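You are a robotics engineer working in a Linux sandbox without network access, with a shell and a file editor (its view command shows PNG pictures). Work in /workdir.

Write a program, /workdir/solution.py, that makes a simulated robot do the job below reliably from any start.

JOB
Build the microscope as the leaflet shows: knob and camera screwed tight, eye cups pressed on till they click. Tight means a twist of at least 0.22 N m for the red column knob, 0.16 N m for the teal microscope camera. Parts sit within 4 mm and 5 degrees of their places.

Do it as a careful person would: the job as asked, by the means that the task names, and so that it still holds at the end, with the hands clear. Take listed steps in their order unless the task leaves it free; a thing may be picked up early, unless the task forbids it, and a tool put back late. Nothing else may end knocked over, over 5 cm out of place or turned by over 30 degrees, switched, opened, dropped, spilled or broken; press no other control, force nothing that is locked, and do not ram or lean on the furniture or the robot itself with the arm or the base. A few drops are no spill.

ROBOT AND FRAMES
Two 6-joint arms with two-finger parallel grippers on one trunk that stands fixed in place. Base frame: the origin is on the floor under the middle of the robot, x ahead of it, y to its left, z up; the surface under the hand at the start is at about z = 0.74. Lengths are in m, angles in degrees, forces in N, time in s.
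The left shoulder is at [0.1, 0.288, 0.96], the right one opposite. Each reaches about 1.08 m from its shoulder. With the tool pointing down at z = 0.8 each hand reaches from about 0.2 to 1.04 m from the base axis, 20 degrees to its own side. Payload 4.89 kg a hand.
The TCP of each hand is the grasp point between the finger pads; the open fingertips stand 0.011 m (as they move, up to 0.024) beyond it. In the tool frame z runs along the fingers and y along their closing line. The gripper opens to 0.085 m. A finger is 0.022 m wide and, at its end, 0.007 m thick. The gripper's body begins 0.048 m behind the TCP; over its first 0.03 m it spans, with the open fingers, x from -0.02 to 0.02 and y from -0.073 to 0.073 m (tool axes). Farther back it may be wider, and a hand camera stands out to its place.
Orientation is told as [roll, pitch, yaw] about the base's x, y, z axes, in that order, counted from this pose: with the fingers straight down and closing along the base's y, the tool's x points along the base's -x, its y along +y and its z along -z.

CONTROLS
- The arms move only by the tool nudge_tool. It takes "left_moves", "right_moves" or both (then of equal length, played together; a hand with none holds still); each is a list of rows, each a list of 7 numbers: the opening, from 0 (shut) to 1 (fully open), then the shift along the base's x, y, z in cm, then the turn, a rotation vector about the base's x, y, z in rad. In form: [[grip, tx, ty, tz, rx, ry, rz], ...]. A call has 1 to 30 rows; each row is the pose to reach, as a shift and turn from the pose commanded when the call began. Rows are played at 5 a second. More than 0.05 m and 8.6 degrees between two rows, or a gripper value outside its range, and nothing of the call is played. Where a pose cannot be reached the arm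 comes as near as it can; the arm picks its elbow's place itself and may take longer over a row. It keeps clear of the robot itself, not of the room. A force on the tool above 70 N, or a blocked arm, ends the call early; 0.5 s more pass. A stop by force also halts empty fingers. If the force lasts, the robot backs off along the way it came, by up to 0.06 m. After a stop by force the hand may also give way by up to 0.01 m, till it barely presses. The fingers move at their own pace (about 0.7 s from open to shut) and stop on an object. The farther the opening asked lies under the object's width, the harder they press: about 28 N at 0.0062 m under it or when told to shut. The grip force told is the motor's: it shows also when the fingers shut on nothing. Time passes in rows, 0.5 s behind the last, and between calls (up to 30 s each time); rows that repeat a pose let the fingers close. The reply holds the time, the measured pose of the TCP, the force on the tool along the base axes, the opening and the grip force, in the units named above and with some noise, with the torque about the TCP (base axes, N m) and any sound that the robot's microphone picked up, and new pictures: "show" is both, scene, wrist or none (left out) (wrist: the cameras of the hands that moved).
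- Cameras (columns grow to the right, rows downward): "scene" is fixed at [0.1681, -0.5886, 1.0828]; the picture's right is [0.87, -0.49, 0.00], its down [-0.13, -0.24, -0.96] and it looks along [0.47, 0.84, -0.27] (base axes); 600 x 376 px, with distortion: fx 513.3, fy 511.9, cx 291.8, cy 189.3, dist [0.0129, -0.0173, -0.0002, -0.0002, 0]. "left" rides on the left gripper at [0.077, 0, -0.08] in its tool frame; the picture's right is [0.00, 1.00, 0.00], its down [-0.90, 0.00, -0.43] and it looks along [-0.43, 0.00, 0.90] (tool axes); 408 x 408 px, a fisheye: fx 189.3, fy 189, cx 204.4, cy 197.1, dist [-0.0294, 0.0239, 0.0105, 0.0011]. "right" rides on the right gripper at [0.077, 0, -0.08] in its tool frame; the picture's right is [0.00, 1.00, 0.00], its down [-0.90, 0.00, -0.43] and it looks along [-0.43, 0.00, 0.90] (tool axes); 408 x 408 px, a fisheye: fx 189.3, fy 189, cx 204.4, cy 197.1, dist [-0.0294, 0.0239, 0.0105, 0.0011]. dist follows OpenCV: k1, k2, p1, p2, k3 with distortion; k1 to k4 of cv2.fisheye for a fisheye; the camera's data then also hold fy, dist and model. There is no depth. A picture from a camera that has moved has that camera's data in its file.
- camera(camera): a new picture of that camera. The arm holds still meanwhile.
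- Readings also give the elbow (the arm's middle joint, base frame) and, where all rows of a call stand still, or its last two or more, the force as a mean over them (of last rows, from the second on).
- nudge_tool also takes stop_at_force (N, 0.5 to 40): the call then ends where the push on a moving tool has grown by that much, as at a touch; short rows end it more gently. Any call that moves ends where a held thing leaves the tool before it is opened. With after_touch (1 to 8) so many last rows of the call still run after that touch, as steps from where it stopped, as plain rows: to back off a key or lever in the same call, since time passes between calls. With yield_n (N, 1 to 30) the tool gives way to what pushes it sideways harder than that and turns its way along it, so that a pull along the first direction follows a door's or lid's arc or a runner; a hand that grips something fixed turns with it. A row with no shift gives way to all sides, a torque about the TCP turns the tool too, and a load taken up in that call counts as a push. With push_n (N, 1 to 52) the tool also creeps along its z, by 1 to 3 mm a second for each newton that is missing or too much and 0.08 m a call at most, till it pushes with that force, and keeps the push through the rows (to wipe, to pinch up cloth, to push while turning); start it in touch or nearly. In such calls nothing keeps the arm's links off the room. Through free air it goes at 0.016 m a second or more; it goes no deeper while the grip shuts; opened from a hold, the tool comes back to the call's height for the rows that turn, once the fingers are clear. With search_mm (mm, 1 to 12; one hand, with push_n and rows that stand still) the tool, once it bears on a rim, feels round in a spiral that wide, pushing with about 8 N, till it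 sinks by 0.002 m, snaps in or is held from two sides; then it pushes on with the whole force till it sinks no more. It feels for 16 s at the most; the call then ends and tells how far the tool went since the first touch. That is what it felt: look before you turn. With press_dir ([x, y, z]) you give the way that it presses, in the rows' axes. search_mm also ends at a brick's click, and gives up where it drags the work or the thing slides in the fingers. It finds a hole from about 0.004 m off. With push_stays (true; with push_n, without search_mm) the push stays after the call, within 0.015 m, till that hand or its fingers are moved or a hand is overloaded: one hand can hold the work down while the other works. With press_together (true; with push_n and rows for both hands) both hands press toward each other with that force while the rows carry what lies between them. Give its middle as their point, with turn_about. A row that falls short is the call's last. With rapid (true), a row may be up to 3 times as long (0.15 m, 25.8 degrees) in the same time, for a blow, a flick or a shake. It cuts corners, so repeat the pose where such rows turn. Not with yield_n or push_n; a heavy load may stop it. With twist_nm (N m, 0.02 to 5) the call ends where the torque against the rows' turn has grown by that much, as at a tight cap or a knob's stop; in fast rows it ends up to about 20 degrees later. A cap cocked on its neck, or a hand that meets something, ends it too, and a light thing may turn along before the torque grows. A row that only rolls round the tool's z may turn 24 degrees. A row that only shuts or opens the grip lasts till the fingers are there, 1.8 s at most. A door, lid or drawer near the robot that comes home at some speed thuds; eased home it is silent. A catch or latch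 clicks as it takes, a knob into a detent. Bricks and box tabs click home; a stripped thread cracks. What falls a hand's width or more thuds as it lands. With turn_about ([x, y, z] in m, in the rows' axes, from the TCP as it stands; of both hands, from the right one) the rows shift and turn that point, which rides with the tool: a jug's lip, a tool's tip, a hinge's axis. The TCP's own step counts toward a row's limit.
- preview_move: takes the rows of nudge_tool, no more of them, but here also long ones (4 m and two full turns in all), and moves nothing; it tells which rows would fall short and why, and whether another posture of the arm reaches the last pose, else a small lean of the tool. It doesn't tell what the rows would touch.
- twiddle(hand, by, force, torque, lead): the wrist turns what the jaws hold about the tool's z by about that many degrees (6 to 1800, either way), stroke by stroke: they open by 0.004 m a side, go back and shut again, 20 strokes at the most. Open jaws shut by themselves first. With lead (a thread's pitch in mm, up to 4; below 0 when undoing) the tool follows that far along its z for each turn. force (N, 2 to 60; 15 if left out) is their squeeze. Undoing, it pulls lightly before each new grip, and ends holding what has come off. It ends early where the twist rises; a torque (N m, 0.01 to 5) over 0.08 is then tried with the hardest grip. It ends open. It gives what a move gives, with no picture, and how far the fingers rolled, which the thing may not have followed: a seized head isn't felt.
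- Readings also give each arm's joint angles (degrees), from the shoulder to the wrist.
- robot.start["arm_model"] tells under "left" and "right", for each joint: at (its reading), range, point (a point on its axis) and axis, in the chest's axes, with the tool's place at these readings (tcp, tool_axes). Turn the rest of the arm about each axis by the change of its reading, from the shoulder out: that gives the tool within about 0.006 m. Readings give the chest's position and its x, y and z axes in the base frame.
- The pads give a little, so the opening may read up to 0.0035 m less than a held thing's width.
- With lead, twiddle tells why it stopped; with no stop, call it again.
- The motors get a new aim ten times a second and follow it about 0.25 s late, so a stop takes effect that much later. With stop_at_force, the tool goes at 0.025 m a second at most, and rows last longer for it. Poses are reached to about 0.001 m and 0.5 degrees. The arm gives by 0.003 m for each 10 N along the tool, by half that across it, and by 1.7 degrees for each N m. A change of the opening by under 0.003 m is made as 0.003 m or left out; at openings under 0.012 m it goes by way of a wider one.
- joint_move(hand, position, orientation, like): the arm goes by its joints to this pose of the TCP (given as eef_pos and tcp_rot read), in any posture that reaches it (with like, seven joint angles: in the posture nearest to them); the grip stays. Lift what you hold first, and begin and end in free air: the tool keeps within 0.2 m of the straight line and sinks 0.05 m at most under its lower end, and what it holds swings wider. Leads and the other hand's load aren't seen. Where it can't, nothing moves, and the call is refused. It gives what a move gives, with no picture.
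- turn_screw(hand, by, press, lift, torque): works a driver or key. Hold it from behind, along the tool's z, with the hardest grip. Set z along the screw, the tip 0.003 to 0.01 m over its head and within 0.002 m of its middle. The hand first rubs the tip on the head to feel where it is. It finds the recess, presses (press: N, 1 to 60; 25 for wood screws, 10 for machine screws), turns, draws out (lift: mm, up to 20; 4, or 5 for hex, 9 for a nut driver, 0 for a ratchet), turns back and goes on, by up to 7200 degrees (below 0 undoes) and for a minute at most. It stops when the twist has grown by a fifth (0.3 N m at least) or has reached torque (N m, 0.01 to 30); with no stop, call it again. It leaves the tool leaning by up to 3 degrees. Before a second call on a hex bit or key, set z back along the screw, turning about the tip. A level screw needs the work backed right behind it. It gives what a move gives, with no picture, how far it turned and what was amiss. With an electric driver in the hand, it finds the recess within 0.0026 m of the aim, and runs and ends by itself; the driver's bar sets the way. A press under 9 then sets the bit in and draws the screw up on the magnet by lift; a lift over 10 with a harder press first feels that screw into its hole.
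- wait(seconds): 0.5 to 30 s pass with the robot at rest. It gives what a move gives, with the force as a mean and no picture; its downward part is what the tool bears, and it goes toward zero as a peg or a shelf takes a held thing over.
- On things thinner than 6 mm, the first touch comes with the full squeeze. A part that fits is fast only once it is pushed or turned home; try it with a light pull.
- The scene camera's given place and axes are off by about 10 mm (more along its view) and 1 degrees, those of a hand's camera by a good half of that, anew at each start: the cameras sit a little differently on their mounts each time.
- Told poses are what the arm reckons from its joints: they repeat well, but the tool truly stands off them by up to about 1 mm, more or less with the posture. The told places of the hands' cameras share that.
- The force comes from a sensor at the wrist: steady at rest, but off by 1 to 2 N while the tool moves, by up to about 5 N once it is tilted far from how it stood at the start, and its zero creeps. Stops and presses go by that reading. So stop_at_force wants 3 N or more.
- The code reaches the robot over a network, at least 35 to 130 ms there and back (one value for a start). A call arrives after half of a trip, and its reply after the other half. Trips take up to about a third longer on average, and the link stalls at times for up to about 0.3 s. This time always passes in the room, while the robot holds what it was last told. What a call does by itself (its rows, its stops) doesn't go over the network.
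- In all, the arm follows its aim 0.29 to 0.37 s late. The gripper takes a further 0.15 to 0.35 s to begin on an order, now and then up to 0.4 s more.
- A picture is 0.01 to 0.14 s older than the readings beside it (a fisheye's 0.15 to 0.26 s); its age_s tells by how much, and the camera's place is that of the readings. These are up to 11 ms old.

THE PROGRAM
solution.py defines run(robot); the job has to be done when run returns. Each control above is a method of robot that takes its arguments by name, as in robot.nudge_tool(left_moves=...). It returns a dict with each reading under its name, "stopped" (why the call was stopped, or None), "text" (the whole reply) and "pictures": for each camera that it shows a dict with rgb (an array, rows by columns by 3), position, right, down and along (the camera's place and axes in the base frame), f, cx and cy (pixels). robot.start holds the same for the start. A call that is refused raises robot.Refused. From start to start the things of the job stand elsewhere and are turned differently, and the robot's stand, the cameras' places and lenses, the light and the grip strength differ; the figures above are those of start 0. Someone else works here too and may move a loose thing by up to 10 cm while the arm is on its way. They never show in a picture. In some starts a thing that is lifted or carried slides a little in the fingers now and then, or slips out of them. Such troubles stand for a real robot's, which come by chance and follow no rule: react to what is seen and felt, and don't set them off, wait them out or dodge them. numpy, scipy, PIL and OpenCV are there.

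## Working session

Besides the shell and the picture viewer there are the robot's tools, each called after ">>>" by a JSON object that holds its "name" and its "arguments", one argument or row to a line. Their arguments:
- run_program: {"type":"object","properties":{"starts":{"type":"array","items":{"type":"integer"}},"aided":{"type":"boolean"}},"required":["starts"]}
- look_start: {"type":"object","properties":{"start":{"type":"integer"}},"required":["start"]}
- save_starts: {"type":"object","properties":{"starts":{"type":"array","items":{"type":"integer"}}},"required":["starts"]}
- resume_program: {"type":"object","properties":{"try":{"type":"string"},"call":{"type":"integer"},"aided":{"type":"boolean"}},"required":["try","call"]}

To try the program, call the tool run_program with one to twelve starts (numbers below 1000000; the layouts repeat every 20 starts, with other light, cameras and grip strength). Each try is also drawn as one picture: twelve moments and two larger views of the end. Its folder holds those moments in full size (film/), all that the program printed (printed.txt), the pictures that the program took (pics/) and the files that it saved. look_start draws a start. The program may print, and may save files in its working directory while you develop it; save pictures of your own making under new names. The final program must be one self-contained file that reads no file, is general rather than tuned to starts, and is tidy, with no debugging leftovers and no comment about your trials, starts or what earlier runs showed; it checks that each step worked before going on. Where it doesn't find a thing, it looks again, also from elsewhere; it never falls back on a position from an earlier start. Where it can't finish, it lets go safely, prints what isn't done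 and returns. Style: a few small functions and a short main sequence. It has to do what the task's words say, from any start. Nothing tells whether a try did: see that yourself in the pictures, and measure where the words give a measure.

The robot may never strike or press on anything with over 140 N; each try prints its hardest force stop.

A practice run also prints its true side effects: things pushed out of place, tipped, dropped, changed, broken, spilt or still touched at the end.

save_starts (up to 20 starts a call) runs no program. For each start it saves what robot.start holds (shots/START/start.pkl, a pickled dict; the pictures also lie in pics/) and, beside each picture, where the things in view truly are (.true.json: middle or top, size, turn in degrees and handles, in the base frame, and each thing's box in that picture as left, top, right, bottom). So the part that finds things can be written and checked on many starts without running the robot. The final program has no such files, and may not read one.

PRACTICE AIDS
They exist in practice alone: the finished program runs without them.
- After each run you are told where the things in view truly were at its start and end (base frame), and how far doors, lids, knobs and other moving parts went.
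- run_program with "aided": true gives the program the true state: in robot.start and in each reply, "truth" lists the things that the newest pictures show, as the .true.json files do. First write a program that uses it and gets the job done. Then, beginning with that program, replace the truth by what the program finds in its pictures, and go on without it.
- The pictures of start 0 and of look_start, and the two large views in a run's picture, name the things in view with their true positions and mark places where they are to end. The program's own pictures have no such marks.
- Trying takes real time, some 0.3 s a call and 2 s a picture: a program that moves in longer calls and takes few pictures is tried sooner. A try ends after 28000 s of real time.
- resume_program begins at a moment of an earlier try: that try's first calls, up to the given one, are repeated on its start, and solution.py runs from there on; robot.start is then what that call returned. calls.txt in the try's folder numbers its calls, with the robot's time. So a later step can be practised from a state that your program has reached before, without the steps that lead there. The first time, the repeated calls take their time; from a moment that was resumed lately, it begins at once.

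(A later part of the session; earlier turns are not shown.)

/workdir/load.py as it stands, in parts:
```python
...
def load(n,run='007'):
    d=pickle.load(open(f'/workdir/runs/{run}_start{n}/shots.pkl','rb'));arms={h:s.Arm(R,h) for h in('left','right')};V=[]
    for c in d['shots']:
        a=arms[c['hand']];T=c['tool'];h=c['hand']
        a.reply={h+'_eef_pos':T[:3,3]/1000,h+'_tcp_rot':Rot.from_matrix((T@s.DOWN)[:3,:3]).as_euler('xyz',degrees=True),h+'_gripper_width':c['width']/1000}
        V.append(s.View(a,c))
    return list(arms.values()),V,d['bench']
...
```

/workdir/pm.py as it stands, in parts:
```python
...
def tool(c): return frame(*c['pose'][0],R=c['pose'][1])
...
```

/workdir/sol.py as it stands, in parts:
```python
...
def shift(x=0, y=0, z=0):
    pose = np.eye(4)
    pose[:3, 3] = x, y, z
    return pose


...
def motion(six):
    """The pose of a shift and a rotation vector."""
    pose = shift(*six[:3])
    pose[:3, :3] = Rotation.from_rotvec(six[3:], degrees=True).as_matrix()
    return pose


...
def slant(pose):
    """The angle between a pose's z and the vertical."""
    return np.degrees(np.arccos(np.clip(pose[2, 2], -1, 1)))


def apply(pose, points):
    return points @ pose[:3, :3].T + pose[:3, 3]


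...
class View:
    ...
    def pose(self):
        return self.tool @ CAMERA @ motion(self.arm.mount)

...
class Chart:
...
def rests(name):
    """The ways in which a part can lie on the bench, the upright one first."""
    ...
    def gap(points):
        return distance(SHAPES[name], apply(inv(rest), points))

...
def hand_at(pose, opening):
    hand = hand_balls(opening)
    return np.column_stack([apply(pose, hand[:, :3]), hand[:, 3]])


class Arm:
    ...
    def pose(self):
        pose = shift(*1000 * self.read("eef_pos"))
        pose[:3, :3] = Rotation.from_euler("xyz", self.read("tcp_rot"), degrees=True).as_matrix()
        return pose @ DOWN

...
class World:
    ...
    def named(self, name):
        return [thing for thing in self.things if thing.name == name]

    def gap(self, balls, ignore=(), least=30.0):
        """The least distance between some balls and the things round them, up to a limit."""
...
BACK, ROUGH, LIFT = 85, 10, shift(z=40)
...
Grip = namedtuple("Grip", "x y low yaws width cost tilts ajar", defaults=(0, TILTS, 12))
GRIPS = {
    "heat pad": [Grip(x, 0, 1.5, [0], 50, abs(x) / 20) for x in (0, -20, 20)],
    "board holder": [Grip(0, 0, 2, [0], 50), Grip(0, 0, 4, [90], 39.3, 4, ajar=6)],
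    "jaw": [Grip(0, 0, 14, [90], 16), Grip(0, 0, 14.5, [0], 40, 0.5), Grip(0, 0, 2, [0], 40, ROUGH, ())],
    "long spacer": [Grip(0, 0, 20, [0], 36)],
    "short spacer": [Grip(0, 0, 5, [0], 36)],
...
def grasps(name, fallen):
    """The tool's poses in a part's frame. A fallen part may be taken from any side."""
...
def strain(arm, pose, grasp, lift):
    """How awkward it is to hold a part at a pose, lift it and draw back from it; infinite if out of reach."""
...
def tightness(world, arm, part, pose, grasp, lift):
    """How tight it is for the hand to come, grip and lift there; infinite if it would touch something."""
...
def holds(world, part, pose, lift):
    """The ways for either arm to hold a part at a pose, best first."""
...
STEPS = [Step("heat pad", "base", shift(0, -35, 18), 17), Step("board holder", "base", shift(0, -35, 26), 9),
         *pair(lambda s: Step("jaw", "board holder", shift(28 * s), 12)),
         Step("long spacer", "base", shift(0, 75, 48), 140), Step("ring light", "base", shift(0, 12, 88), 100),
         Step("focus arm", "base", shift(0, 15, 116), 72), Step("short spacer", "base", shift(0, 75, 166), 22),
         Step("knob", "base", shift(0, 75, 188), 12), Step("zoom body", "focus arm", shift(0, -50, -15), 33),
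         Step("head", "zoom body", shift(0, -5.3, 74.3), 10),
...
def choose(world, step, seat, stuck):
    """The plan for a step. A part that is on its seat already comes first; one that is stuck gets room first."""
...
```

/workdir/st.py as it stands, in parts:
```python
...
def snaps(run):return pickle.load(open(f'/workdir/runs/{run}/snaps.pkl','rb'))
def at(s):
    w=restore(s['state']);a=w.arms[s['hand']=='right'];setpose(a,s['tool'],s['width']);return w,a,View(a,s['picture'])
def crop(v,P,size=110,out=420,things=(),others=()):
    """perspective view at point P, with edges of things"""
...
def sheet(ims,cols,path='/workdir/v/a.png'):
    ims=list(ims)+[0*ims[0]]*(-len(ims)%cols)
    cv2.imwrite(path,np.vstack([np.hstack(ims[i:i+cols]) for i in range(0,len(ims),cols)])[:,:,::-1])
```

```bash
cd /workdir && cat src/m2b_fit.py src/m2c_find.py; cat mk.py chk.sh
```

```text
# ---------------------------------------------------------------- fitting shapes to edges

class Thing:
    """A shape at a pose. How well pictures usually match it depends on its colours and on the light."""

    def __init__(self, name, pose, shape=None):
        self.name, self.pose, self.shape, self.missing, self.usual = name, pose, shape or SHAPES[name], False, 0.4
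        self.points = rim_points(self.shape, 8)
        self.radius = norm(self.points, axis=1).max()


def rim_points(shape, step):
    return np.vstack([apply(p.at, at_height(rim(p.outline, step)[0], z))
                      for p in shape for z in (p.bottom, (p.bottom + p.top) / 2, p.top)])


def edges(shape, eye, step):
    """Points and directions of a shape's rims, and of its contours as seen from the eye."""
    points, tangents = [], []
    for prism in shape:
        local, found = apply(inv(prism.at), eye), []
        for outline, bevel in [(prism.outline, prism.bevel)] + [(hole, 0) for hole in prism.holes]:
            ring, normals = rim(outline, step)
            for z in {prism.bottom + bevel, prism.top - bevel}:
                found.append((at_height(ring - bevel * normals, z), at_height(normals @ [[0, 1], [-1, 0]], 0)))
        x, y, a, b, r = prism.outline
        heights = spread(prism.bottom, prism.top, step)
        for corner, side in itertools.product(np.array([[1, 1], [1, -1], [-1, 1], [-1, -1]]), (1, -1)):
            centre = corner * [a - r, b - r] + [x, y]
            sight = local[:2] - centre
            angle = np.arctan2(sight[1], sight[0]) + side * np.arccos(min(1, r / norm(sight)))
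            normal = np.array([np.cos(angle), np.sin(angle)])
            if (normal * corner > 0).all() and norm(sight) > r:
                found.append((np.c_[np.tile(centre + r * normal, (len(heights), 1)), heights],
                              np.tile([0, 0, 1.0], (len(heights), 1))))
        points += [apply(prism.at, p) for p, _ in found]
        tangents += [t @ prism.at[:3, :3].T for _, t in found]
    return np.vstack(points), np.vstack(tangents)


def crossing(outline, eye, rays, grow):
    """Where rays enter and leave an outline."""
    x, y, a, b, r = outline
    angles = np.arange(24) * np.pi / 12
    normals = np.c_[np.cos(angles), np.sin(angles)]
    speed = rays[:, :2] @ normals.T + 1e-12
    at = (np.abs(normals) @ [a - r, b - r] + r + grow + normals @ ([x, y] - eye[:2])) / speed
    return np.where(speed < 0, at, -np.inf).max(1), np.where(speed > 0, at, np.inf).min(1)


def hidden(thing, eye, points, grow):
    """Which points lie behind a thing that is grown by so much."""
    covered = np.zeros(len(points), bool)
    sights, centre = points - eye, thing.pose[:3, 3] - eye
    near = np.flatnonzero(norm(np.cross(sights, centre), axis=1) < (thing.radius + 5) * norm(sights, axis=1))
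    for prism in thing.shape if len(near) else ():
        back, more = inv(thing.pose @ prism.at), grow - prism.bevel
        origin, rays = apply(back, eye), sights[near] @ back[:3, :3].T + 1e-12
        ends = (np.array([[prism.bottom - more], [prism.top + more]]) - origin[2]) / rays[:, 2]
        enter, leave = crossing(prism.outline, origin, rays, more)
        enter, leave = np.maximum(enter, ends.min(0)).clip(0), np.minimum(leave, ends.max(0)).clip(None, 1)
        hit = (enter < leave) & (prism.top - prism.bottom + 2 * more > 0)
        for hole in prism.holes:
            first, last = crossing(hole, origin, rays, -more)
            hit &= (first > enter) | (last < leave)
        covered[near] |= hit
    return covered


def seek(image, pixels, normals, reach):
    """The offset and the strength of the edge next to each pixel, along its normal."""
    steps = np.arange(-reach - 1, reach + 1.1, 0.5)
    lines = pixels[:, None] + normals[:, None] * steps[:, None]
    profile = sum(sample(image, lines + k * (normals @ [[0, 1], [-1, 0]])[:, None], cv2.INTER_CUBIC) for k in (-1, 0, 1))
    slope = norm(profile[:, 2:] - profile[:, :-2], axis=2) / 3
    before, middle, after, steps = slope[:, :-2], slope[:, 1:-1], slope[:, 2:], steps[2:-2]
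    merit = middle * (middle >= before) * (middle > after) * np.exp(-(steps / reach) ** 2)
    best = np.arange(len(pixels)), merit.argmax(1)
    bend = np.minimum(before - 2 * middle + after, -1e-6)[best]
    found = merit[best] > 0
    return found * (steps[best[1]] + 0.25 * (before - after)[best] / bend), found * middle[best]


Marks = namedtuple("Marks", "view thing points pixels normals weights")

# The share of the expected edge points that pictures bear out, and their number.
Match = namedtuple("Match", "share count")


def measure(view, thing, others, reach):
    """Pair the visible edges of a thing with edges in a picture."""
    eye = view.pose[:3, 3]
    grain = norm(eye - thing.pose[:3, 3]) / view.lens["f"]
    points, tangents = edges(thing.shape, apply(inv(thing.pose), eye), max(1.5, 2.5 * grain))
    places = apply(thing.pose, points)
    seen = sample(view.open_area.astype(np.uint8), view.project(places)[None], cv2.INTER_NEAREST)[0] > 0
    for other in others:
        seen[seen] = ~hidden(other, eye, places[seen], -0.4 if other is thing else 1.0)
    if seen.sum() < 8:
        return None
    pixels = view.project(places[seen])
    normals = (view.project(apply(thing.pose, points + 0.1 * tangents)[seen]) - pixels) @ [[0, 1], [-1, 0]]
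    normals /= norm(normals, axis=1, keepdims=True) + 1e-9
    offsets, strengths = seek(view.smooth, pixels, normals, reach)
    return Marks(view, thing, points[seen], pixels + normals * offsets[:, None], normals, ((strengths - 3) / 12).clip(0, 1))


def misfit(marks):
    return ((marks.view.project(apply(marks.thing.pose, marks.points)) - marks.pixels) * marks.normals).sum(1)


def fit(pairs, others, assign, spreads, reaches):
    """Adjust the numbers that assign() takes till the things match their views."""
    values, spreads = np.zeros(len(spreads)), np.array(spreads, float)
    for reach in reaches:
        assign(values)
        marks = list(filter(None, (measure(view, thing, others, reach) for view, thing in pairs)))
        if not marks:
            return Match(0.0, 0.0)
        weights, slopes = np.concatenate([m.weights for m in marks]), []
        for nudge in np.vstack([np.diag(spreads) * 1e-3, 0 * spreads]):
            assign(values + nudge)
            slopes.append(np.concatenate([misfit(m) for m in marks]))
        errors, step = slopes.pop(), np.zeros(len(values))
        slopes = (np.array(slopes) - errors) * 1e3
        for _ in range(8):
            trusted = slopes * weights / (1 + ((errors + step @ slopes) / (reach / 4)) ** 2) ** 2
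            step = -np.linalg.solve(trusted @ slopes.T + np.eye(len(values)), trusted @ errors + values / spreads)
        values += step * spreads
    assign(values)
    borne = weights * (np.abs(errors + step @ slopes) < 0.8)
    return Match(borne.sum() / (len(borne) + 10), borne.sum())


FLAT, ANYHOW = (10, 10, 0, 0, 0, 10), (8, 8, 8, 12, 12, 12)


def locate(thing, views, others, spreads=FLAT, reaches=(5, 3, 2, 1.5), about=None, riders=()):
    """Fit a thing's pose. The spreads tell how far it may shift and turn in the axes of about, or in level ones."""
    about = shift(*thing.pose[:3, 3]) if about is None else about
    free, relative = np.flatnonzero(spreads), {each: inv(about) @ each.pose for each in (thing, *riders)}

    def assign(values):
        moved = about @ motion(values @ np.eye(6)[free])
        for each, pose in relative.items():
            each.pose = moved @ pose

    return fit(list(itertools.product(views, relative)), {thing, *others}, assign, np.array(spreads)[free], reaches)


def refit(thing, views, others, starts, *options):
    """Fit a thing from several starts, and keep the pose that most edges bear out."""
    results = []
    for thing.pose in starts:
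        results.append((locate(thing, views, others, *options), thing.pose))
    match, thing.pose = max(results, key=lambda result: result[0].count)
    return match


def in_sight(view, thing, others):
    """The share of a thing that a view should show."""
    places = apply(thing.pose, thing.points)
    seen = sample(view.open_area.astype(np.uint8), view.project(places)[None], cv2.INTER_NEAREST)[0] > 0
    for other in set(others) - {thing}:
        seen[seen] = ~hidden(other, view.pose[:3, 3], places[seen], 2)
    return seen.mean()


def adjust(arm, views, things, others):
    """Fit how the camera sits on the hand, together with the places of things that stand on the bench."""
    mount, poses = arm.mount, [thing.pose for thing in things]

    def assign(values):
        arm.mount = mount + values[:6]
        for thing, pose, (x, y, yaw) in zip(things, poses, values[6:].reshape(-1, 3)):
            thing.pose = pose @ shift(x, y) @ turn("z", yaw)

    pairs = [(view, thing) for view in views for thing in others
             if view.arm is arm and norm(view.pose[:3, 3] - thing.pose[:3, 3]) < 520]
    return fit(pairs, others, assign, [2, 2, 3, 0.2, 0.2, 0.2] + [5] * 3 * len(things), (2.5, 1.5, 1.5))


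# ---------------------------------------------------------------- finding things by their colours

# The mean and spread of log green, log red/green and log blue/green, all counted from the bench mat's.
COLOURS = {"mat": ((0, 0, 0), (0.6, 0.08, 0.08)), "black": ((-1.2, 0.28, 0.1), (0.5, 0.25, 0.25)),
           "white": ((0.7, 0.4, 0.14), (0.45, 0.1, 0.1)), "grey": ((-0.2, 0.37, 0.22), (0.4, 0.1, 0.08)),
           "blue": ((-0.5, -0.12, 0.62), (0.7, 0.15, 0.18)), "teal": ((0, -0.08, 0.35), (0.5, 0.14, 0.12)),
           "beige": ((0.1, 0.54, -0.3), (0.5, 0.13, 0.13)), "red": ((-0.5, 1.2, 0.1), (0.6, 0.35, 0.2)),
           "glass": ((-0.6, 0.37, 0.5), (0.7, 0.12, 0.22)), "metal": ((0, 0.38, 0.18), (0.9, 0.13, 0.2)),
           "slate": ((0, 0.3, 0.3), (0.5, 0.07, 0.07))}
CELL = 3.0


def greenish(view):
    red, green, blue = view.smooth.transpose(2, 0, 1)
    return (green > 1.25 * red) & (green > 1.05 * blue) & (green > 25) & view.open_area


def likeness(view, grounds):
    """How well each pixel matches each colour and the ground, from 0 to 255; a last channel marks the pixels that count."""
    logs = np.log(view.smooth) @ np.float32([[0, 1, 0], [1, -1, -1], [0, 0, 1]])
    logs -= np.median(logs[greenish(view)], 0)
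    maps = {name: np.exp(-0.5 * (((logs - np.float32(mean)) / np.float32(width)) ** 2).sum(2))
            for name, (mean, width) in COLOURS.items()}
    ground = np.max([maps[name] for name in grounds], 0) ** 3
    return np.uint8(255.4 * np.dstack([*maps.values(), ground, view.open_area]) * view.open_area[..., None])


def grid(xs, ys, z):
    return np.stack(np.meshgrid(xs, ys, [z], indexing="ij"), -1)[:, :, 0]


def find_bench(views):
    """The bench top's frame: at its front left corner, with x into the depth and y to the left."""
    cells = grid(np.arange(-300, 1700, 4.0), np.arange(-1700, 1200, 4.0), TABLE)
    votes, looks = np.zeros((2, *cells.shape[:2]))
    for view in views:
        pixels, weight = view.project(cells), norm(cells - view.pose[:3, 3], axis=2) ** -4
        votes += weight * sample(greenish(view).astype(np.float32), pixels)
        looks += weight * sample(view.open_area.astype(np.float32), pixels)
    mat = cv2.morphologyEx((votes > 0.5 * looks).astype(np.uint8), cv2.MORPH_OPEN, np.ones((5, 5)))
    _, labels, sizes, _ = cv2.connectedComponentsWithStats(cv2.dilate(mat, np.ones((11, 11))))
    points = cells[(labels == 1 + sizes[1:, 4].argmax()) & (mat > 0)][:, :2]
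    _, (depth, length), angle = cv2.minAreaRect(points.astype(np.float32))
    frame = turn("z", (angle + 90 * (depth > length) + 90) % 180 - 90)
    local = points @ frame[:2, :2]
    return frame @ shift(local[:, 0].min(), local[:, 1].max(), TABLE)


# A level surface that parts may lie on: its frame, two corners, and the colours that show round a part there.
Floor = namedtuple("Floor", "pose low high colours")


def mat_of(bench):
    return Floor(bench, np.array([0, -1000]), np.array([620, 0]), ["mat"])


def tops_of(thing):
    """The level faces of a thing that are big enough to bear a part."""
    tops = [prism for prism in thing.shape if min(prism.outline[2:4]) > 21.9 and prism.top > 1 and slant(thing.pose) < 3]
    return [Floor(thing.pose @ shift(*top.outline[:2], top.top), -np.add(top.outline[2:4], 5), np.add(top.outline[2:4], 5),
                  ["mat", top.colour]) for top in tops]


# How well a part matches by its colours and edges together, by its colours alone, and at which pose.
Find = namedtuple("Find", "merit colour pose")


class Chart:
    """What some views say about the colours at each height over a patch of a floor."""

    def __init__(self, views, floor, place, half):
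        self.views, self.floor, self.maps = views, floor, [likeness(view, floor.colours) for view in views]
        middle = apply(inv(floor.pose), place)[:2]
        low, high = (middle - half).clip(floor.low - 45, floor.high - 50), (middle + half).clip(floor.low + 50, floor.high + 45)
        self.cells = grid(np.arange(low[0], high[0], CELL), np.arange(low[1], high[1], CELL), 0)
        self.inside = ((self.cells[..., :2] > floor.low) & (self.cells[..., :2] < floor.high)).all(2)
        self.places, self.layers = apply(floor.pose, self.cells), {}
        self.weights = [np.float32((400 / norm(self.places - view.pose[:3, 3], axis=2)) ** 3) for view in views]

    def layer(self, z):
        """For each colour, for "solid" and for the "ground" behind: the log of its chance at this height, in 80ths."""
        if z not in self.layers:
            total = sum(weight[..., None] * sample(maps, view.project(self.places + [0, 0, z]))
                        for view, maps, weight in zip(self.views, self.maps, self.weights))
            *colours, ground = np.moveaxis(total[..., :-1] / (total[..., -1:] + 5), 2, 0)
            ground = np.where(self.inside, np.cbrt(ground), 0.5)
            chances = dict(zip(COLOURS, colours), ground=ground, solid=1 - ground)
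            self.layers[z] = {name: np.pad(np.uint8(80 * np.log(1 + 20 * chance)), 100) for name, chance in chances.items()}
        return self.layers[z]

    def match(self, probes, yaw):
        """How well the probes match at each place, from 0 to 1."""
        (rows, columns), score = self.cells.shape[:2], 0
        for colour, points in probes.items():
            steps, total = np.rint(apply(turn("z", yaw), points) / CELL).astype(int) + 100, np.zeros((rows, columns), np.uint16)
            for (i, j, _), z in zip(steps, np.rint(points[:, 2] / 4)):
                total += self.layer(4 * z)[colour][i:i + rows, j:j + columns]
            score += total / np.float32(80 * len(points))
        return np.exp(score / len(probes)) / 20

    def guesses(self, probes, others=(), period=360):
        """Likely poses of a thing that stands on the floor beside the others, with their scores, best first."""
        yaws = np.arange(0, period, min(15, 600 / norm(probes["ground"][:, :2], axis=1).max()))
        scores = np.array([self.match(probes, yaw) for yaw in yaws]) * self.inside
        for other in others:
            near = norm(self.places - other.pose[:3, 3], axis=2) < other.radius + 10
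            filled = [prism._replace(holes=()) for prism in other.shape]
            scores[:, near] *= distance(filled, apply(inv(other.pose), self.places[near] + [0, 0, 12])) > 10
        while True:
            k, i, j = np.unravel_index(scores.argmax(), scores.shape)
            yield scores[k, i, j], self.floor.pose @ shift(*self.cells[i, j]) @ turn("z", yaws[k])
            alike = np.abs((yaws - yaws[k] + period / 2) % period - period / 2) <= 45
            scores[alike[:, None, None] & (norm(self.cells - self.cells[i, j], axis=2) < 25)] = 0

    def find(self, name, others, rest=SAME):
        """The best match for a part that lies in this way."""
        thing, finds = Thing(name, SAME), []
        spreads = FLAT if rest is SAME else (10, 10, 1, 4, 4, 10)
        for colour, place in itertools.islice(self.guesses(probes_of(name, rest), others, period_of(name, rest)), 6):
            if finds and colour < 0.85 * finds[0].colour:
                break
            match = refit(thing, nearest(self.views, place), others, [place @ rest], spreads, (4, 2.5, 1.5))
            finds.append(Find(colour * credit(match), colour, thing.pose))
        return max(finds, key=lambda find: find.merit)


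def nearest(views, pose):
    return sorted(views, key=lambda view: norm(view.pose[:3, 3] - pose[:3, 3]))[:7]


def credit(match):
    return match.share * match.count / (match.count + 8)


def jiggle(name, find, views, others):
    """Fit a part that may be propped up anyhow, from many starts that are each tipped about some point of it."""
    thing, rng = Thing(name, find.pose), np.random.default_rng(0)
    for rise, angle in (5, 15), (3, 15), (0, 6), (0, 1):
        pivots = [shift(*point) for point in rng.choice(apply(thing.pose, thing.points), 22)]
        tips = [pivot @ motion(rng.normal([0, 0, rise, 0, 0, 0], [3, 3, 4] + [angle] * 3)) @ inv(pivot) for pivot in pivots]
        match = refit(thing, nearest(views, find.pose), others, [tip @ thing.pose for tip in [SAME, *tips]], ANYHOW, (4, 2.5, 1.5))
    return Find(find.colour * credit(match) / 1.2, find.colour, thing.pose)


def turnover(name):
    """The move that turns a part of one prism upside down where it stands."""
    return shift(z=SHAPES[name][0].top) @ turn("x", 180)


def turn_by_hole(view, thing):
    """The knob's faces differ by its threaded hole alone: turn its pose over if a view shows the other face."""
    x, y, z = apply(inv(thing.pose), view.pose[:3, 3])
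    if thing.name != "knob" or abs(z) < 0.7 * np.hypot(x, y) or norm([x, y, z]) > 380:
        return False
    pixels = view.project(apply(thing.pose, grid(np.arange(-9, 10), np.arange(-9, 10), 16.5 * (z > 0))))
    reds, in_view = sample(view.smooth, pixels)[..., 0], sample(view.open_area.astype(np.float32), pixels).min() > 0
    log("hole", z, np.percentile(reds, 3) / np.median(reds), in_view)  #D
    wrong = in_view and (np.percentile(reds, 3) < 0.7 * np.median(reds)) == (z > 0)
    if wrong:
        thing.pose = thing.pose @ turnover(thing.name)
    return wrong


FOLDS = {"heat pad": 2, "board holder": 2, "jaw": 2, "zoom body": 2, "long spacer": 4, "short spacer": 4, "camera": 4,
         "knob": 24, "eyepiece": 24, "eye cup": 24, "adapter": 24}


def period_of(name, rest):
    """The turn on the bench after which a part looks the same again."""
    return 360 // FOLDS.get(name, 1) if abs(rest[2, 2]) > 0.99 else 360


def twins(name, pose):
    """The poses in which a part looks just as in this one."""
    return [pose @ turn("z", yaw) for yaw in range(0, 360, period_of(name, SAME))]


@functools.cache
def rests(name):
    """The ways in which a part can lie on the bench, the upright one first."""
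    points = rim_points(SHAPES[name], 2)
    cloud = np.random.default_rng(0).uniform(points.min(0), points.max(0), (20000, 3))
    middle = cloud[distance(SHAPES[name], cloud) < 0].mean(0)
    rocks = np.array([(turn("z", yaw) @ turn("x", 10))[:3, 2] for yaw in range(0, 360, 30)])
    found, same = [SAME], [turn("x", 180)] * (len(SHAPES[name]) == 1)
    for face in sorted(ConvexHull(points - middle).equations.round(3).tolist(), key=lambda face: -face[3]):
        rest = motion(np.r_[0, 0, 0, Rotation.align_vectors([0, 0, -1], face[:3])[0].as_rotvec(degrees=True)])
        steady = (apply(rest, points - middle) @ rocks.T).min(0).max() < face[3] + 0.04
        if steady and all(twin[2, :3] @ rest[2, :3] < 0.96 for known in found + same for twin in twins(name, known)):
            found.append(shift(z=-face[3]) @ rest @ shift(*-middle))
    return found


def probes_of(name, rest):
    """Points on a lying part's upper faces by colour, points in it, and points round it through which the ground shows."""
    rng, faces, solid = np.random.default_rng(0), {}, []

    def gap(points):
        return distance(SHAPES[name], apply(inv(rest), points))

    for prism in (prism for prism in SHAPES[name] if min(prism.outline[2:4]) > 4.5):
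        x, y, a, b, _ = prism.outline
        inner = rng.uniform([x - a, y - b, prism.bottom], [x + a, y + b, prism.top], (600, 3))
        inner = inner[distance([prism._replace(bottom=-999, top=999, at=SAME)], inner) < -1]
        ring = rim(prism.outline, 0.5)[0]
        skin = [at_height(inner[:, :2], prism.top), at_height(inner[:, :2], prism.bottom)]
        if prism.top > prism.bottom + 4:
            skin.append(np.c_[ring, rng.uniform(prism.bottom + 1, prism.top - 1, len(ring))])
        skin = apply(rest @ prism.at, rng.permutation(np.vstack(skin)))
        top = skin[(gap(skin + [0, 0, 0.5]) > 0.4) & (gap(skin + [0, 0, 9]) > 4)][:30]
        if len(top) and prism.at is SAME:
            faces.setdefault(prism.colour, []).append(top)
        solid.append(top if prism.colour in ("metal", "glass") else apply(rest @ prism.at, inner[:30]))
    corners = apply(rest, rim_points(SHAPES[name], 8))
    low, high = corners.min(0) - 12, corners.max(0) + 12
    points = rng.uniform([low[0], low[1], -20], [high[0], high[1], min(high[2], 70)], (8000, 3)).clip([-999, -999, 0])
    beneath = np.min([gap(points * [1, 1, 0] + [0, 0, z]) for z in (1, 20, 35, 50)], 0)
    faces.update(solid=solid, ground=[points[(np.abs(gap(points) - 10) < 4) & (beneath > 6 - 0.3 * points[:, 2])]])
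    return {colour: rng.permutation(np.vstack(found))[:90 if colour == "ground" else 45] for colour, found in faces.items()}


def front_probes(name):
    """Probes for a big thing whose far side is out of sight: its rim, and the mat before it."""
    prism = SHAPES[name][0]
    ring, normals = rim(prism.outline, 12)
    return {prism.colour: at_height(ring - 5 * normals, prism.top)[ring[:, 1] < 90],
            "ground": at_height(ring + 7 * normals, 0)[ring[:, 1] < -55]}
"""python mk.py [last|final] [rundir:call ...] [main=file]"""
import sys,base64,re,os
M=sorted(f[:-3] for f in os.listdir('/workdir/src') if re.match(r'm\d.*\.py$',f))
M.sort(key=lambda m:m.split('_')[0])
src=''.join(open(f'/workdir/src/{m}.py').read() for m in M)
a=[x for x in sys.argv[1:] if '=' not in x];kw=dict(x.split('=') for x in sys.argv[1:] if '=' in x)
clean=''.join(l for l in src.splitlines(True) if not l.rstrip().endswith('#D'))
open('/workdir/sol.py','w').write(clean)
if a and a[0]=='final':
    open('/workdir/solution.py','w').write(clean);sys.exit()
last=int(a[0]) if a else 17
res=[]
for x in a[1:]:
    run,call=x.split(':')
    t=[float(l.split()[1]) for l in open(f'/workdir/runs/{run}/log.txt') if l.split()[:1]==[call] and 'CHECKPOINT' in l][0]
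    res.append((t,int(call),base64.b64encode(open(f'/workdir/runs/{run}/state_{call}.pkl','rb').read())))
open('/workdir/solution.py','w').write(src+open('/workdir/src/dev.py').read()+f'LAST={last}\nRESUME={res!r}\n'+open(f"/workdir/src/{kw.get('main','d_main')}.py").read())
#!/bin/bash
for d in runs/$1*; do echo "== $d"; grep -E "TROUBLE|HEARD|NO SNAP|STOPPED|MISSING|Traceback|DEFEAT|FERRY" $d/log.txt | cut -c1-${2:-170}; echo -n "   twists: "; awk '/CHECKPOINT ==== (knob|camera)/{printf " %s:",$5} /tighten/{printf " %s(h%s)",$4,$5} /stroke/{printf "s"} /press/{printf " p%s",$4} /socket/{printf " sock %s %s",$4,$10} END{print ""}' $d/log.txt; done
```

```bash
cd /workdir && ls runs/033_start417 | head -50; cut -c1-220 runs/033_start417/log.txt | tail -30; cat st.py rv.py
```

```text
calls.txt
film
film.png
log.txt
pics
printed.txt
snaps.pkl
solution.py
state_114.pkl
 114  280.8 CHECKPOINT ==== ring light
 123  300.9 on column 0.18 [0.19 -53.50 96.74 28.22 3.00 2.43]
 123  300.9 on seat 4 0.10 [0.25 -0.12 6.06 -0.48 0.12 0.55]
 132  348.7 again ring light 0.44 [0.13 0.11 0.29 0.12] [765.31 213.77 798.84] 105.08 [24.22 -36.27 58.84 34.95 132.20 104.48]
 132  348.7 Traceback (most recent call last):
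  File "solution.py", line 1767, in dev_run
    body(_R, world)
    ~~~~^^^^^^^^^^^
  File "solution.py", line 1794, in body
    build(world, step)
    ~~~~~^^^^^^^^^^^^^
  File "solution.py", line 1667, in build
    plan = choose(world, step, host.pose @ step.seat, attempt % 6 > 2)
  File "solution.py", line 1616, in choose
    raise Defeat(f"the {step.part} is out of reach")
<run_path>.Defeat: the ring light is out of reach

"""helpers: world from a snap or a state file"""
import pickle,numpy as np,sys
import sol as S
from sol import *
from scipy.spatial.transform import Rotation as Rot
np.set_printoptions(precision=2,suppress=True,linewidth=170)
class R: start={}
def setpose(a,T,width=85):
    h=a.name;a.reply=dict(a.reply);a.reply.update({h+'_eef_pos':T[:3,3]/1000,h+'_tcp_rot':Rot.from_matrix((T@DOWN)[:3,:3]).as_euler('xyz',degrees=True),h+'_gripper_width':width/1000})
def restore(s):
    w=World.__new__(World);w.confirmed=set();w.tried=[];w.robot,w.arms,w.views,w.bench=R,[Arm(R,'left'),Arm(R,'right')],[],s['bench']
    w.room=[Thing(n,p,[Prism(*q) for q in sh]) for n,p,sh in s['room']]
    w.things=[Thing(n,p) for n,p in s['things']];w.built,w.builder=[w.things[i] for i in s['built']],w.arms[s['builder']]
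    for t,u in zip(w.things,s.get('usual',())):t.usual=u
    for a,t in zip(w.arms,s['arms']):
        a.mount,a.opening,load,a.hold=t[0],*t[-3:];a.load=None if load is None else w.things[load]
        a.berth=max([a.pose_of([z*a.side,270,440,0,0,0]) for z in range(30,-70,-10)],key=lambda p:min(25,w.gap(a.body(p,85))));setpose(a,a.berth)
    for a in w.arms: a.berth = max([a.pose_of([z * a.side, 270, 440, 0, 0, 0]) for z in range(30, -70, -10)], key=lambda p: min(25, w.gap(a.body(p, 85))))
    return w
def snaps(run):return pickle.load(open(f'/workdir/runs/{run}/snaps.pkl','rb'))
def at(s):
    w=restore(s['state']);a=w.arms[s['hand']=='right'];setpose(a,s['tool'],s['width']);return w,a,View(a,s['picture'])
def crop(v,P,size=110,out=420,things=(),others=()):
    """perspective view at point P, with edges of things"""
    T=v.pose;z=P-T[:3,3];d=norm(z);z=z/d;x=np.cross(T[:3,1],z);x/=norm(x);y=np.cross(z,x)
    u=(np.arange(out)-out/2+.5)*size/out;G=P+u[None,:,None]*x+u[:,None,None]*y
    im=sample(v.rgb,v.project(G),cv2.INTER_CUBIC);im=(255*(im/255.)**.7).astype(np.uint8)
    for t in things:
        pts,_=edges(t.shape,apply(inv(t.pose),T[:3,3]),1.5);W=apply(t.pose,pts);seen=np.ones(len(W),bool)
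        for o in {t,*others}:seen&=~hidden(o,T[:3,3],W,-.4)
        Q=W[seen]-T[:3,3];Q=np.c_[Q@x,Q@y]/(Q@z)[:,None]*d*out/size+out/2-.5
        for q in Q:cv2.circle(im,(int(round(q[0])),int(round(q[1]))),0,(255,255,0),1)
    return im
def sheet(ims,cols,path='/workdir/v/a.png'):
    ims=list(ims)+[0*ims[0]]*(-len(ims)%cols)
    cv2.imwrite(path,np.vstack([np.hstack(ims[i:i+cols]) for i in range(0,len(ims),cols)])[:,:,::-1])
"""rebuild views of a run from its pics"""
import st,pickle,glob,json,re
from sol import *
def state_at(run,call):
    fs=sorted(glob.glob(f'runs/{run}/state_*.pkl'),key=lambda f:int(f.split('_')[-1][:-4]))
    f=[f for f in fs if int(f.split('_')[-1][:-4])<=call][-1];s=pickle.load(open(f,'rb'));w=st.restore(s)
    for i in s.get('missing',()):w.things[i].missing=True
    return w
def campose(c):
    T=np.eye(4);T[:3,:3]=np.c_[c['right'],c['down'],c['along']];U,_,V=np.linalg.svd(T[:3,:3]);T[:3,:3]=U@V;T[:3,3]=1000*np.array(c['position']);return T
def pics(run):
    cams=[int(l.split()[0]) for l in open(f'runs/{run}/calls.txt') if l.rstrip().endswith('camera')]
    fs=[f for f in sorted(glob.glob(f'runs/{run}/pics/*.json')) if '/000_' not in f]
    assert len(cams)==len(fs),(len(cams),len(fs))
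    return dict(zip(cams,fs))
def views(run,w,lo,hi,width=85):
    told={}
    for c in pickle.load(open(f'runs/{run}/views.pkl','rb'))[2:]:told[c['hand']]=inv(c['tool'])@campose(c)
    V=[]
    for n,f in pics(run).items():
        if lo<=n<=hi:
            c=json.load(open(f));c['rgb']=cv2.imread(f[:-4]+'png')[:,:,::-1].copy();h=f.split('_')[-1][:-5];a=w.arms[h=='right']
            st.setpose(a,campose(c)@inv(told[h]),width);V.append(View(a,c));V[-1].n=n
    return V
def fviews(run,w,lo,hi,width=85):
    told={}
    for c in pickle.load(open(f'runs/{run}/views.pkl','rb'))[2:]:told[c['hand']]=inv(c['tool'])@campose(c)
    V=[]
    for f in sorted(glob.glob(f'runs/{run}/pics/*.json')):
        n=int(f.split('/')[-1][:3])
        if lo<=n<=hi:
            c=json.load(open(f));c['rgb']=cv2.imread(f[:-4]+'png')[:,:,::-1].copy();h=f.split('_')[-1][:-5];a=w.arms[h=='right']
            st.setpose(a,campose(c)@inv(told[h]),width);V.append(View(a,c));V[-1].n=n
    return V
```

```bash
cd /workdir && export OMP_NUM_THREADS=1 OPENBLAS_NUM_THREADS=1 && python mk.py 17 && cat > t_k.py <<'E'
from st import *
import rv
ss=snaps('033_start417')
print([s['tag'] if 'tag' in s else list(s) for s in ss])
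w,a,v=at(ss[-1])
V=[at(s)[2] for s in ss[-4:]]
ring=w.named('ring light')[0]
old=ring.pose
P=shift(765.31,213.77,798.84); P[:3,:3]=(motion(np.r_[0,0,0,34.95,132.20,104.48])@old)[:3,:3]
print(slant(P),P)
ring.pose=P
pickle.dump(P,open('/tmp/ringP.pkl','wb'))
c=apply(P,ring.points.mean(0))
sheet([crop(v,c,260,420,[ring]) for v in V]+[crop(v,c,260,420) for v in V],4)
print(inv(w.built[0].pose)@P)
print(len(holds(w,ring,P,LIFT)))
for arm in w.arms:
    n=0;m=0
    for g in grasps('ring light',True):
        s=strain(arm,P,g,LIFT)
        if s<np.inf:
            n+=1
            print(arm.name,round(s,1),(g.tool[:3,3]).round(),g.tilt,g.width,round(w.gap(hand_at(P@g.tool,g.ajar),[ring]),1),tightness(w,arm,ring,P,g,LIFT))
E
python t_k.py | head -90
```

```text
['again', 'again', 'again', 'again']
105.08476603052713 [[ -0.18  -0.92   0.35 765.31]
 [ -0.21   0.39   0.9  213.77]
 [ -0.96   0.09  -0.26 798.84]
 [  0.     0.     0.     1.  ]]
[[ 0.22 -0.34 -0.92 35.35]
 [-0.17 -0.94  0.31 38.02]
 [-0.96  0.09 -0.26 58.84]
 [ 0.    0.    0.    1.  ]]
0
left 4.1 [ 0. 18. -7.] -150 28.2 -11.3 inf
left 4.2 [  0.  22. -13.] -150 28.2 -12.5 inf
left 4.1 [ 0. 22. -4.] -135 28.2 -13.0 inf
left 4.1 [ 0. 27. -9.] -135 28.2 -11.2 inf
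left 3.8 [ 0. 22. -4.] 135 28.2 -13.0 inf
left 3.8 [ 0. 27. -9.] 135 28.2 -11.2 inf
left 3.6 [ 0. 18. -7.] 150 28.2 -11.3 inf
left 3.6 [  0.  22. -13.] 150 28.2 -12.5 inf
left 4.1 [ 0. 26. -7.] -150 28.2 -11.4 inf
left 4.2 [  0.  30. -13.] -150 28.2 -13.3 inf
left 4.1 [ 0. 30. -4.] -135 28.2 -12.3 inf
left 4.1 [ 0. 35. -9.] -135 28.2 -11.9 inf
left 3.8 [ 0. 30. -4.] 135 28.2 -12.3 inf
left 3.8 [ 0. 35. -9.] 135 28.2 -11.9 inf
left 3.6 [ 0. 26. -7.] 150 28.2 -11.4 inf
left 3.6 [  0.  30. -13.] 150 28.2 -13.3 inf
left 4.1 [ 0. 34. -7.] -150 28.2 -12.1 inf
left 4.2 [  0.  38. -13.] -150 28.2 -12.2 inf
left 3.6 [ 0. 34. -7.] 150 28.2 -12.1 inf
left 3.6 [  0.  38. -13.] 150 28.2 -12.2 inf
left 4.1 [ 0. 71.  0.] -150 40 -12.8 inf
left 4.2 [ 0. 74. -6.] -150 40 -12.8 inf
left 4.1 [ 0. 74.  3.] -135 40 -13.2 inf
left 4.1 [ 0. 79. -2.] -135 40 -12.6 inf
left 4.3 [ 0. 77.  6.] -120 40 -12.3 inf
left 4.3 [ 0. 83.  3.] -120 40 -12.3 inf
left 4.6 [ 0. 78. 10.] -105 40 -15.7 inf
left 4.6 [ 0. 85.  8.] -105 40 -16.0 inf
left 4.4 [ 0. 78. 10.] 105 40 -15.7 inf
left 4.4 [ 0. 85.  8.] 105 40 -16.0 inf
left 4.1 [ 0. 77.  6.] 120 40 -18.2 inf
left 4.1 [ 0. 83.  3.] 120 40 -21.9 inf
left 3.8 [ 0. 74.  3.] 135 40 -13.2 inf
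left 3.8 [ 0. 79. -2.] 135 40 -12.6 inf
left 3.6 [ 0. 71.  0.] 150 40 -12.8 inf
left 3.6 [ 0. 74. -6.] 150 40 -12.8 inf
left 0.9 [-13.  63.  34.] 50 40 0.2 inf
left 0.1 [-13.  63.  34.] -50 40 0.2 inf
right 3.8 [ 0. 14. -9.] -165 28.2 -5.7 inf
right 3.8 [  0.  16. -16.] -165 28.2 -4.1 inf
right 3.8 [ 0. 18. -7.] -150 28.2 -11.3 inf
right 3.8 [  0.  22. -13.] -150 28.2 -12.5 inf
right 4.0 [ 0. 22. -4.] -135 28.2 -13.0 inf
right 4.0 [ 0. 27. -9.] -135 28.2 -11.2 inf
right 3.9 [ 0. 22. -4.] 135 28.2 -13.0 inf
right 3.9 [ 0. 27. -9.] 135 28.2 -11.2 inf
right 3.8 [ 0. 18. -7.] 150 28.2 -11.3 inf
right 3.8 [  0.  22. -13.] 150 28.2 -12.5 inf
right 3.7 [ 0. 14. -9.] 165 28.2 -5.7 inf
right 3.7 [  0.  16. -16.] 165 28.2 -4.1 inf
right 3.8 [ 0. 10. -9.] 180 28.2 -4.2 inf
right 3.8 [  0.  10. -16.] 180 28.2 -2.4 inf
right 4.0 [-0. 10. -9.] 180 28.2 -4.2 inf
right 4.0 [ -0.  10. -16.] 180 28.2 -2.4 inf
right 3.8 [ 0. 22. -9.] -165 28.2 -12.1 inf
right 3.8 [  0.  24. -16.] -165 28.2 -7.0 inf
right 3.8 [ 0. 26. -7.] -150 28.2 -11.4 inf
right 3.8 [  0.  30. -13.] -150 28.2 -13.3 inf
right 4.0 [ 0. 30. -4.] -135 28.2 -12.3 inf
right 4.0 [ 0. 35. -9.] -135 28.2 -11.9 inf
right 3.9 [ 0. 30. -4.] 135 28.2 -12.3 inf
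right 3.9 [ 0. 35. -9.] 135 28.2 -11.9 inf
right 3.8 [ 0. 26. -7.] 150 28.2 -11.4 inf
right 3.8 [  0.  30. -13.] 150 28.2 -13.3 inf
right 3.7 [ 0. 22. -9.] 165 28.2 -12.1 inf
right 3.7 [  0.  24. -16.] 165 28.2 -7.0 inf
right 3.8 [ 0. 18. -9.] 180 28.2 -3.5 inf
right 3.8 [  0.  18. -16.] 180 28.2 -1.7 inf
right 4.0 [-0. 18. -9.] 180 28.2 -3.5 inf
right 4.0 [ -0.  18. -16.] 180 28.2 -1.7 inf
right 3.9 [-0. 22. -9.] -165 28.2 -5.0 inf
right 3.8 [ 0. 30. -9.] -165 28.2 -12.9 inf
right 3.8 [  0.  32. -16.] -165 28.2 -9.7 inf
right 3.8 [ 0. 34. -7.] -150 28.2 -12.1 inf
right 3.8 [  0.  38. -13.] -150 28.2 -12.2 inf
right 3.8 [ 0. 34. -7.] 150 28.2 -12.1 inf
right 3.8 [  0.  38. -13.] 150 28.2 -12.2 inf
right 3.7 [ 0. 30. -9.] 165 28.2 -12.9 inf
right 3.7 [  0.  32. -16.] 165 28.2 -9.7 inf
right 4.2 [-0. 22. -9.] 165 28.2 -5.0 inf
```

View /workdir/v/a.png

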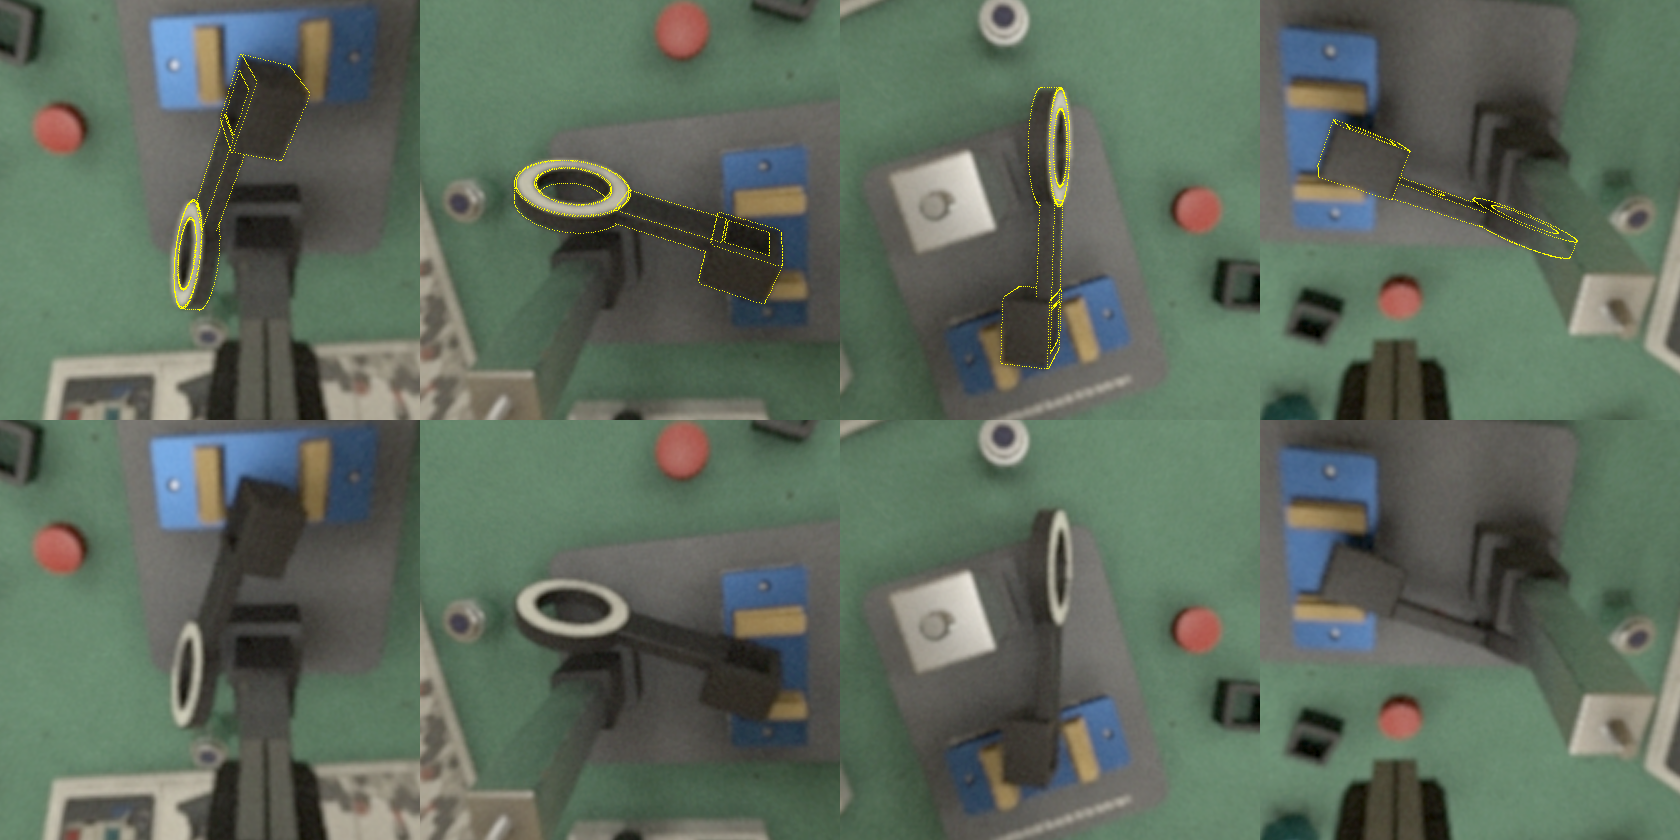

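```bash
cd /workdir && export OMP_NUM_THREADS=1 OPENBLAS_NUM_THREADS=1 && cat > t_k2.py <<'E'
from st import *
import sol,time
ss=snaps('033_start417')
w,a,v=at(ss[-1])
ring=w.named('ring light')[0]
P=pickle.load(open('/tmp/ringP.pkl','rb'));ring.pose=P
print([ (round(slant(r)),r[2,:3].round(2)) for r in rests('ring light')])
GRIPS['ring light'].append(Grip(0,63,16,[0,180],40,ROUGH,()))
H=holds(w,ring,P,LIFT)
for h in H[:10]:print(h.cost,h.arm.name,h.grasp.tilt,h.grasp.tool[:3,3],180-slant(P@h.grasp.tool))
t=time.time()
step=STEPS[5]
p=choose(w,step,w.built[0].pose@step.seat,False)
print(p.cost,p.arm.name,p.ferry,p.grasp.tilt,slant(p.target),p.target[:3,3],time.time()-t)
E
python t_k2.py
```

```text
[(0, array([0., 0., 1.])), (173, array([ 0.  ,  0.13, -0.99])), (90, array([ 0.99, -0.13,  0.  ])), (90, array([-0.99, -0.13,  0.  ])), (90, array([ 0., -1.,  0.]))]Traceback (most recent call last):
  File "/workdir/t_k2.py", line 13, in <module>
    p=choose(w,step,w.built[0].pose@step.seat,False)
  File "/workdir/sol.py", line 1583, in choose
    raise Defeat(f"the {step.part} is out of reach")
sol.Defeat: the ring light is out of reach
```

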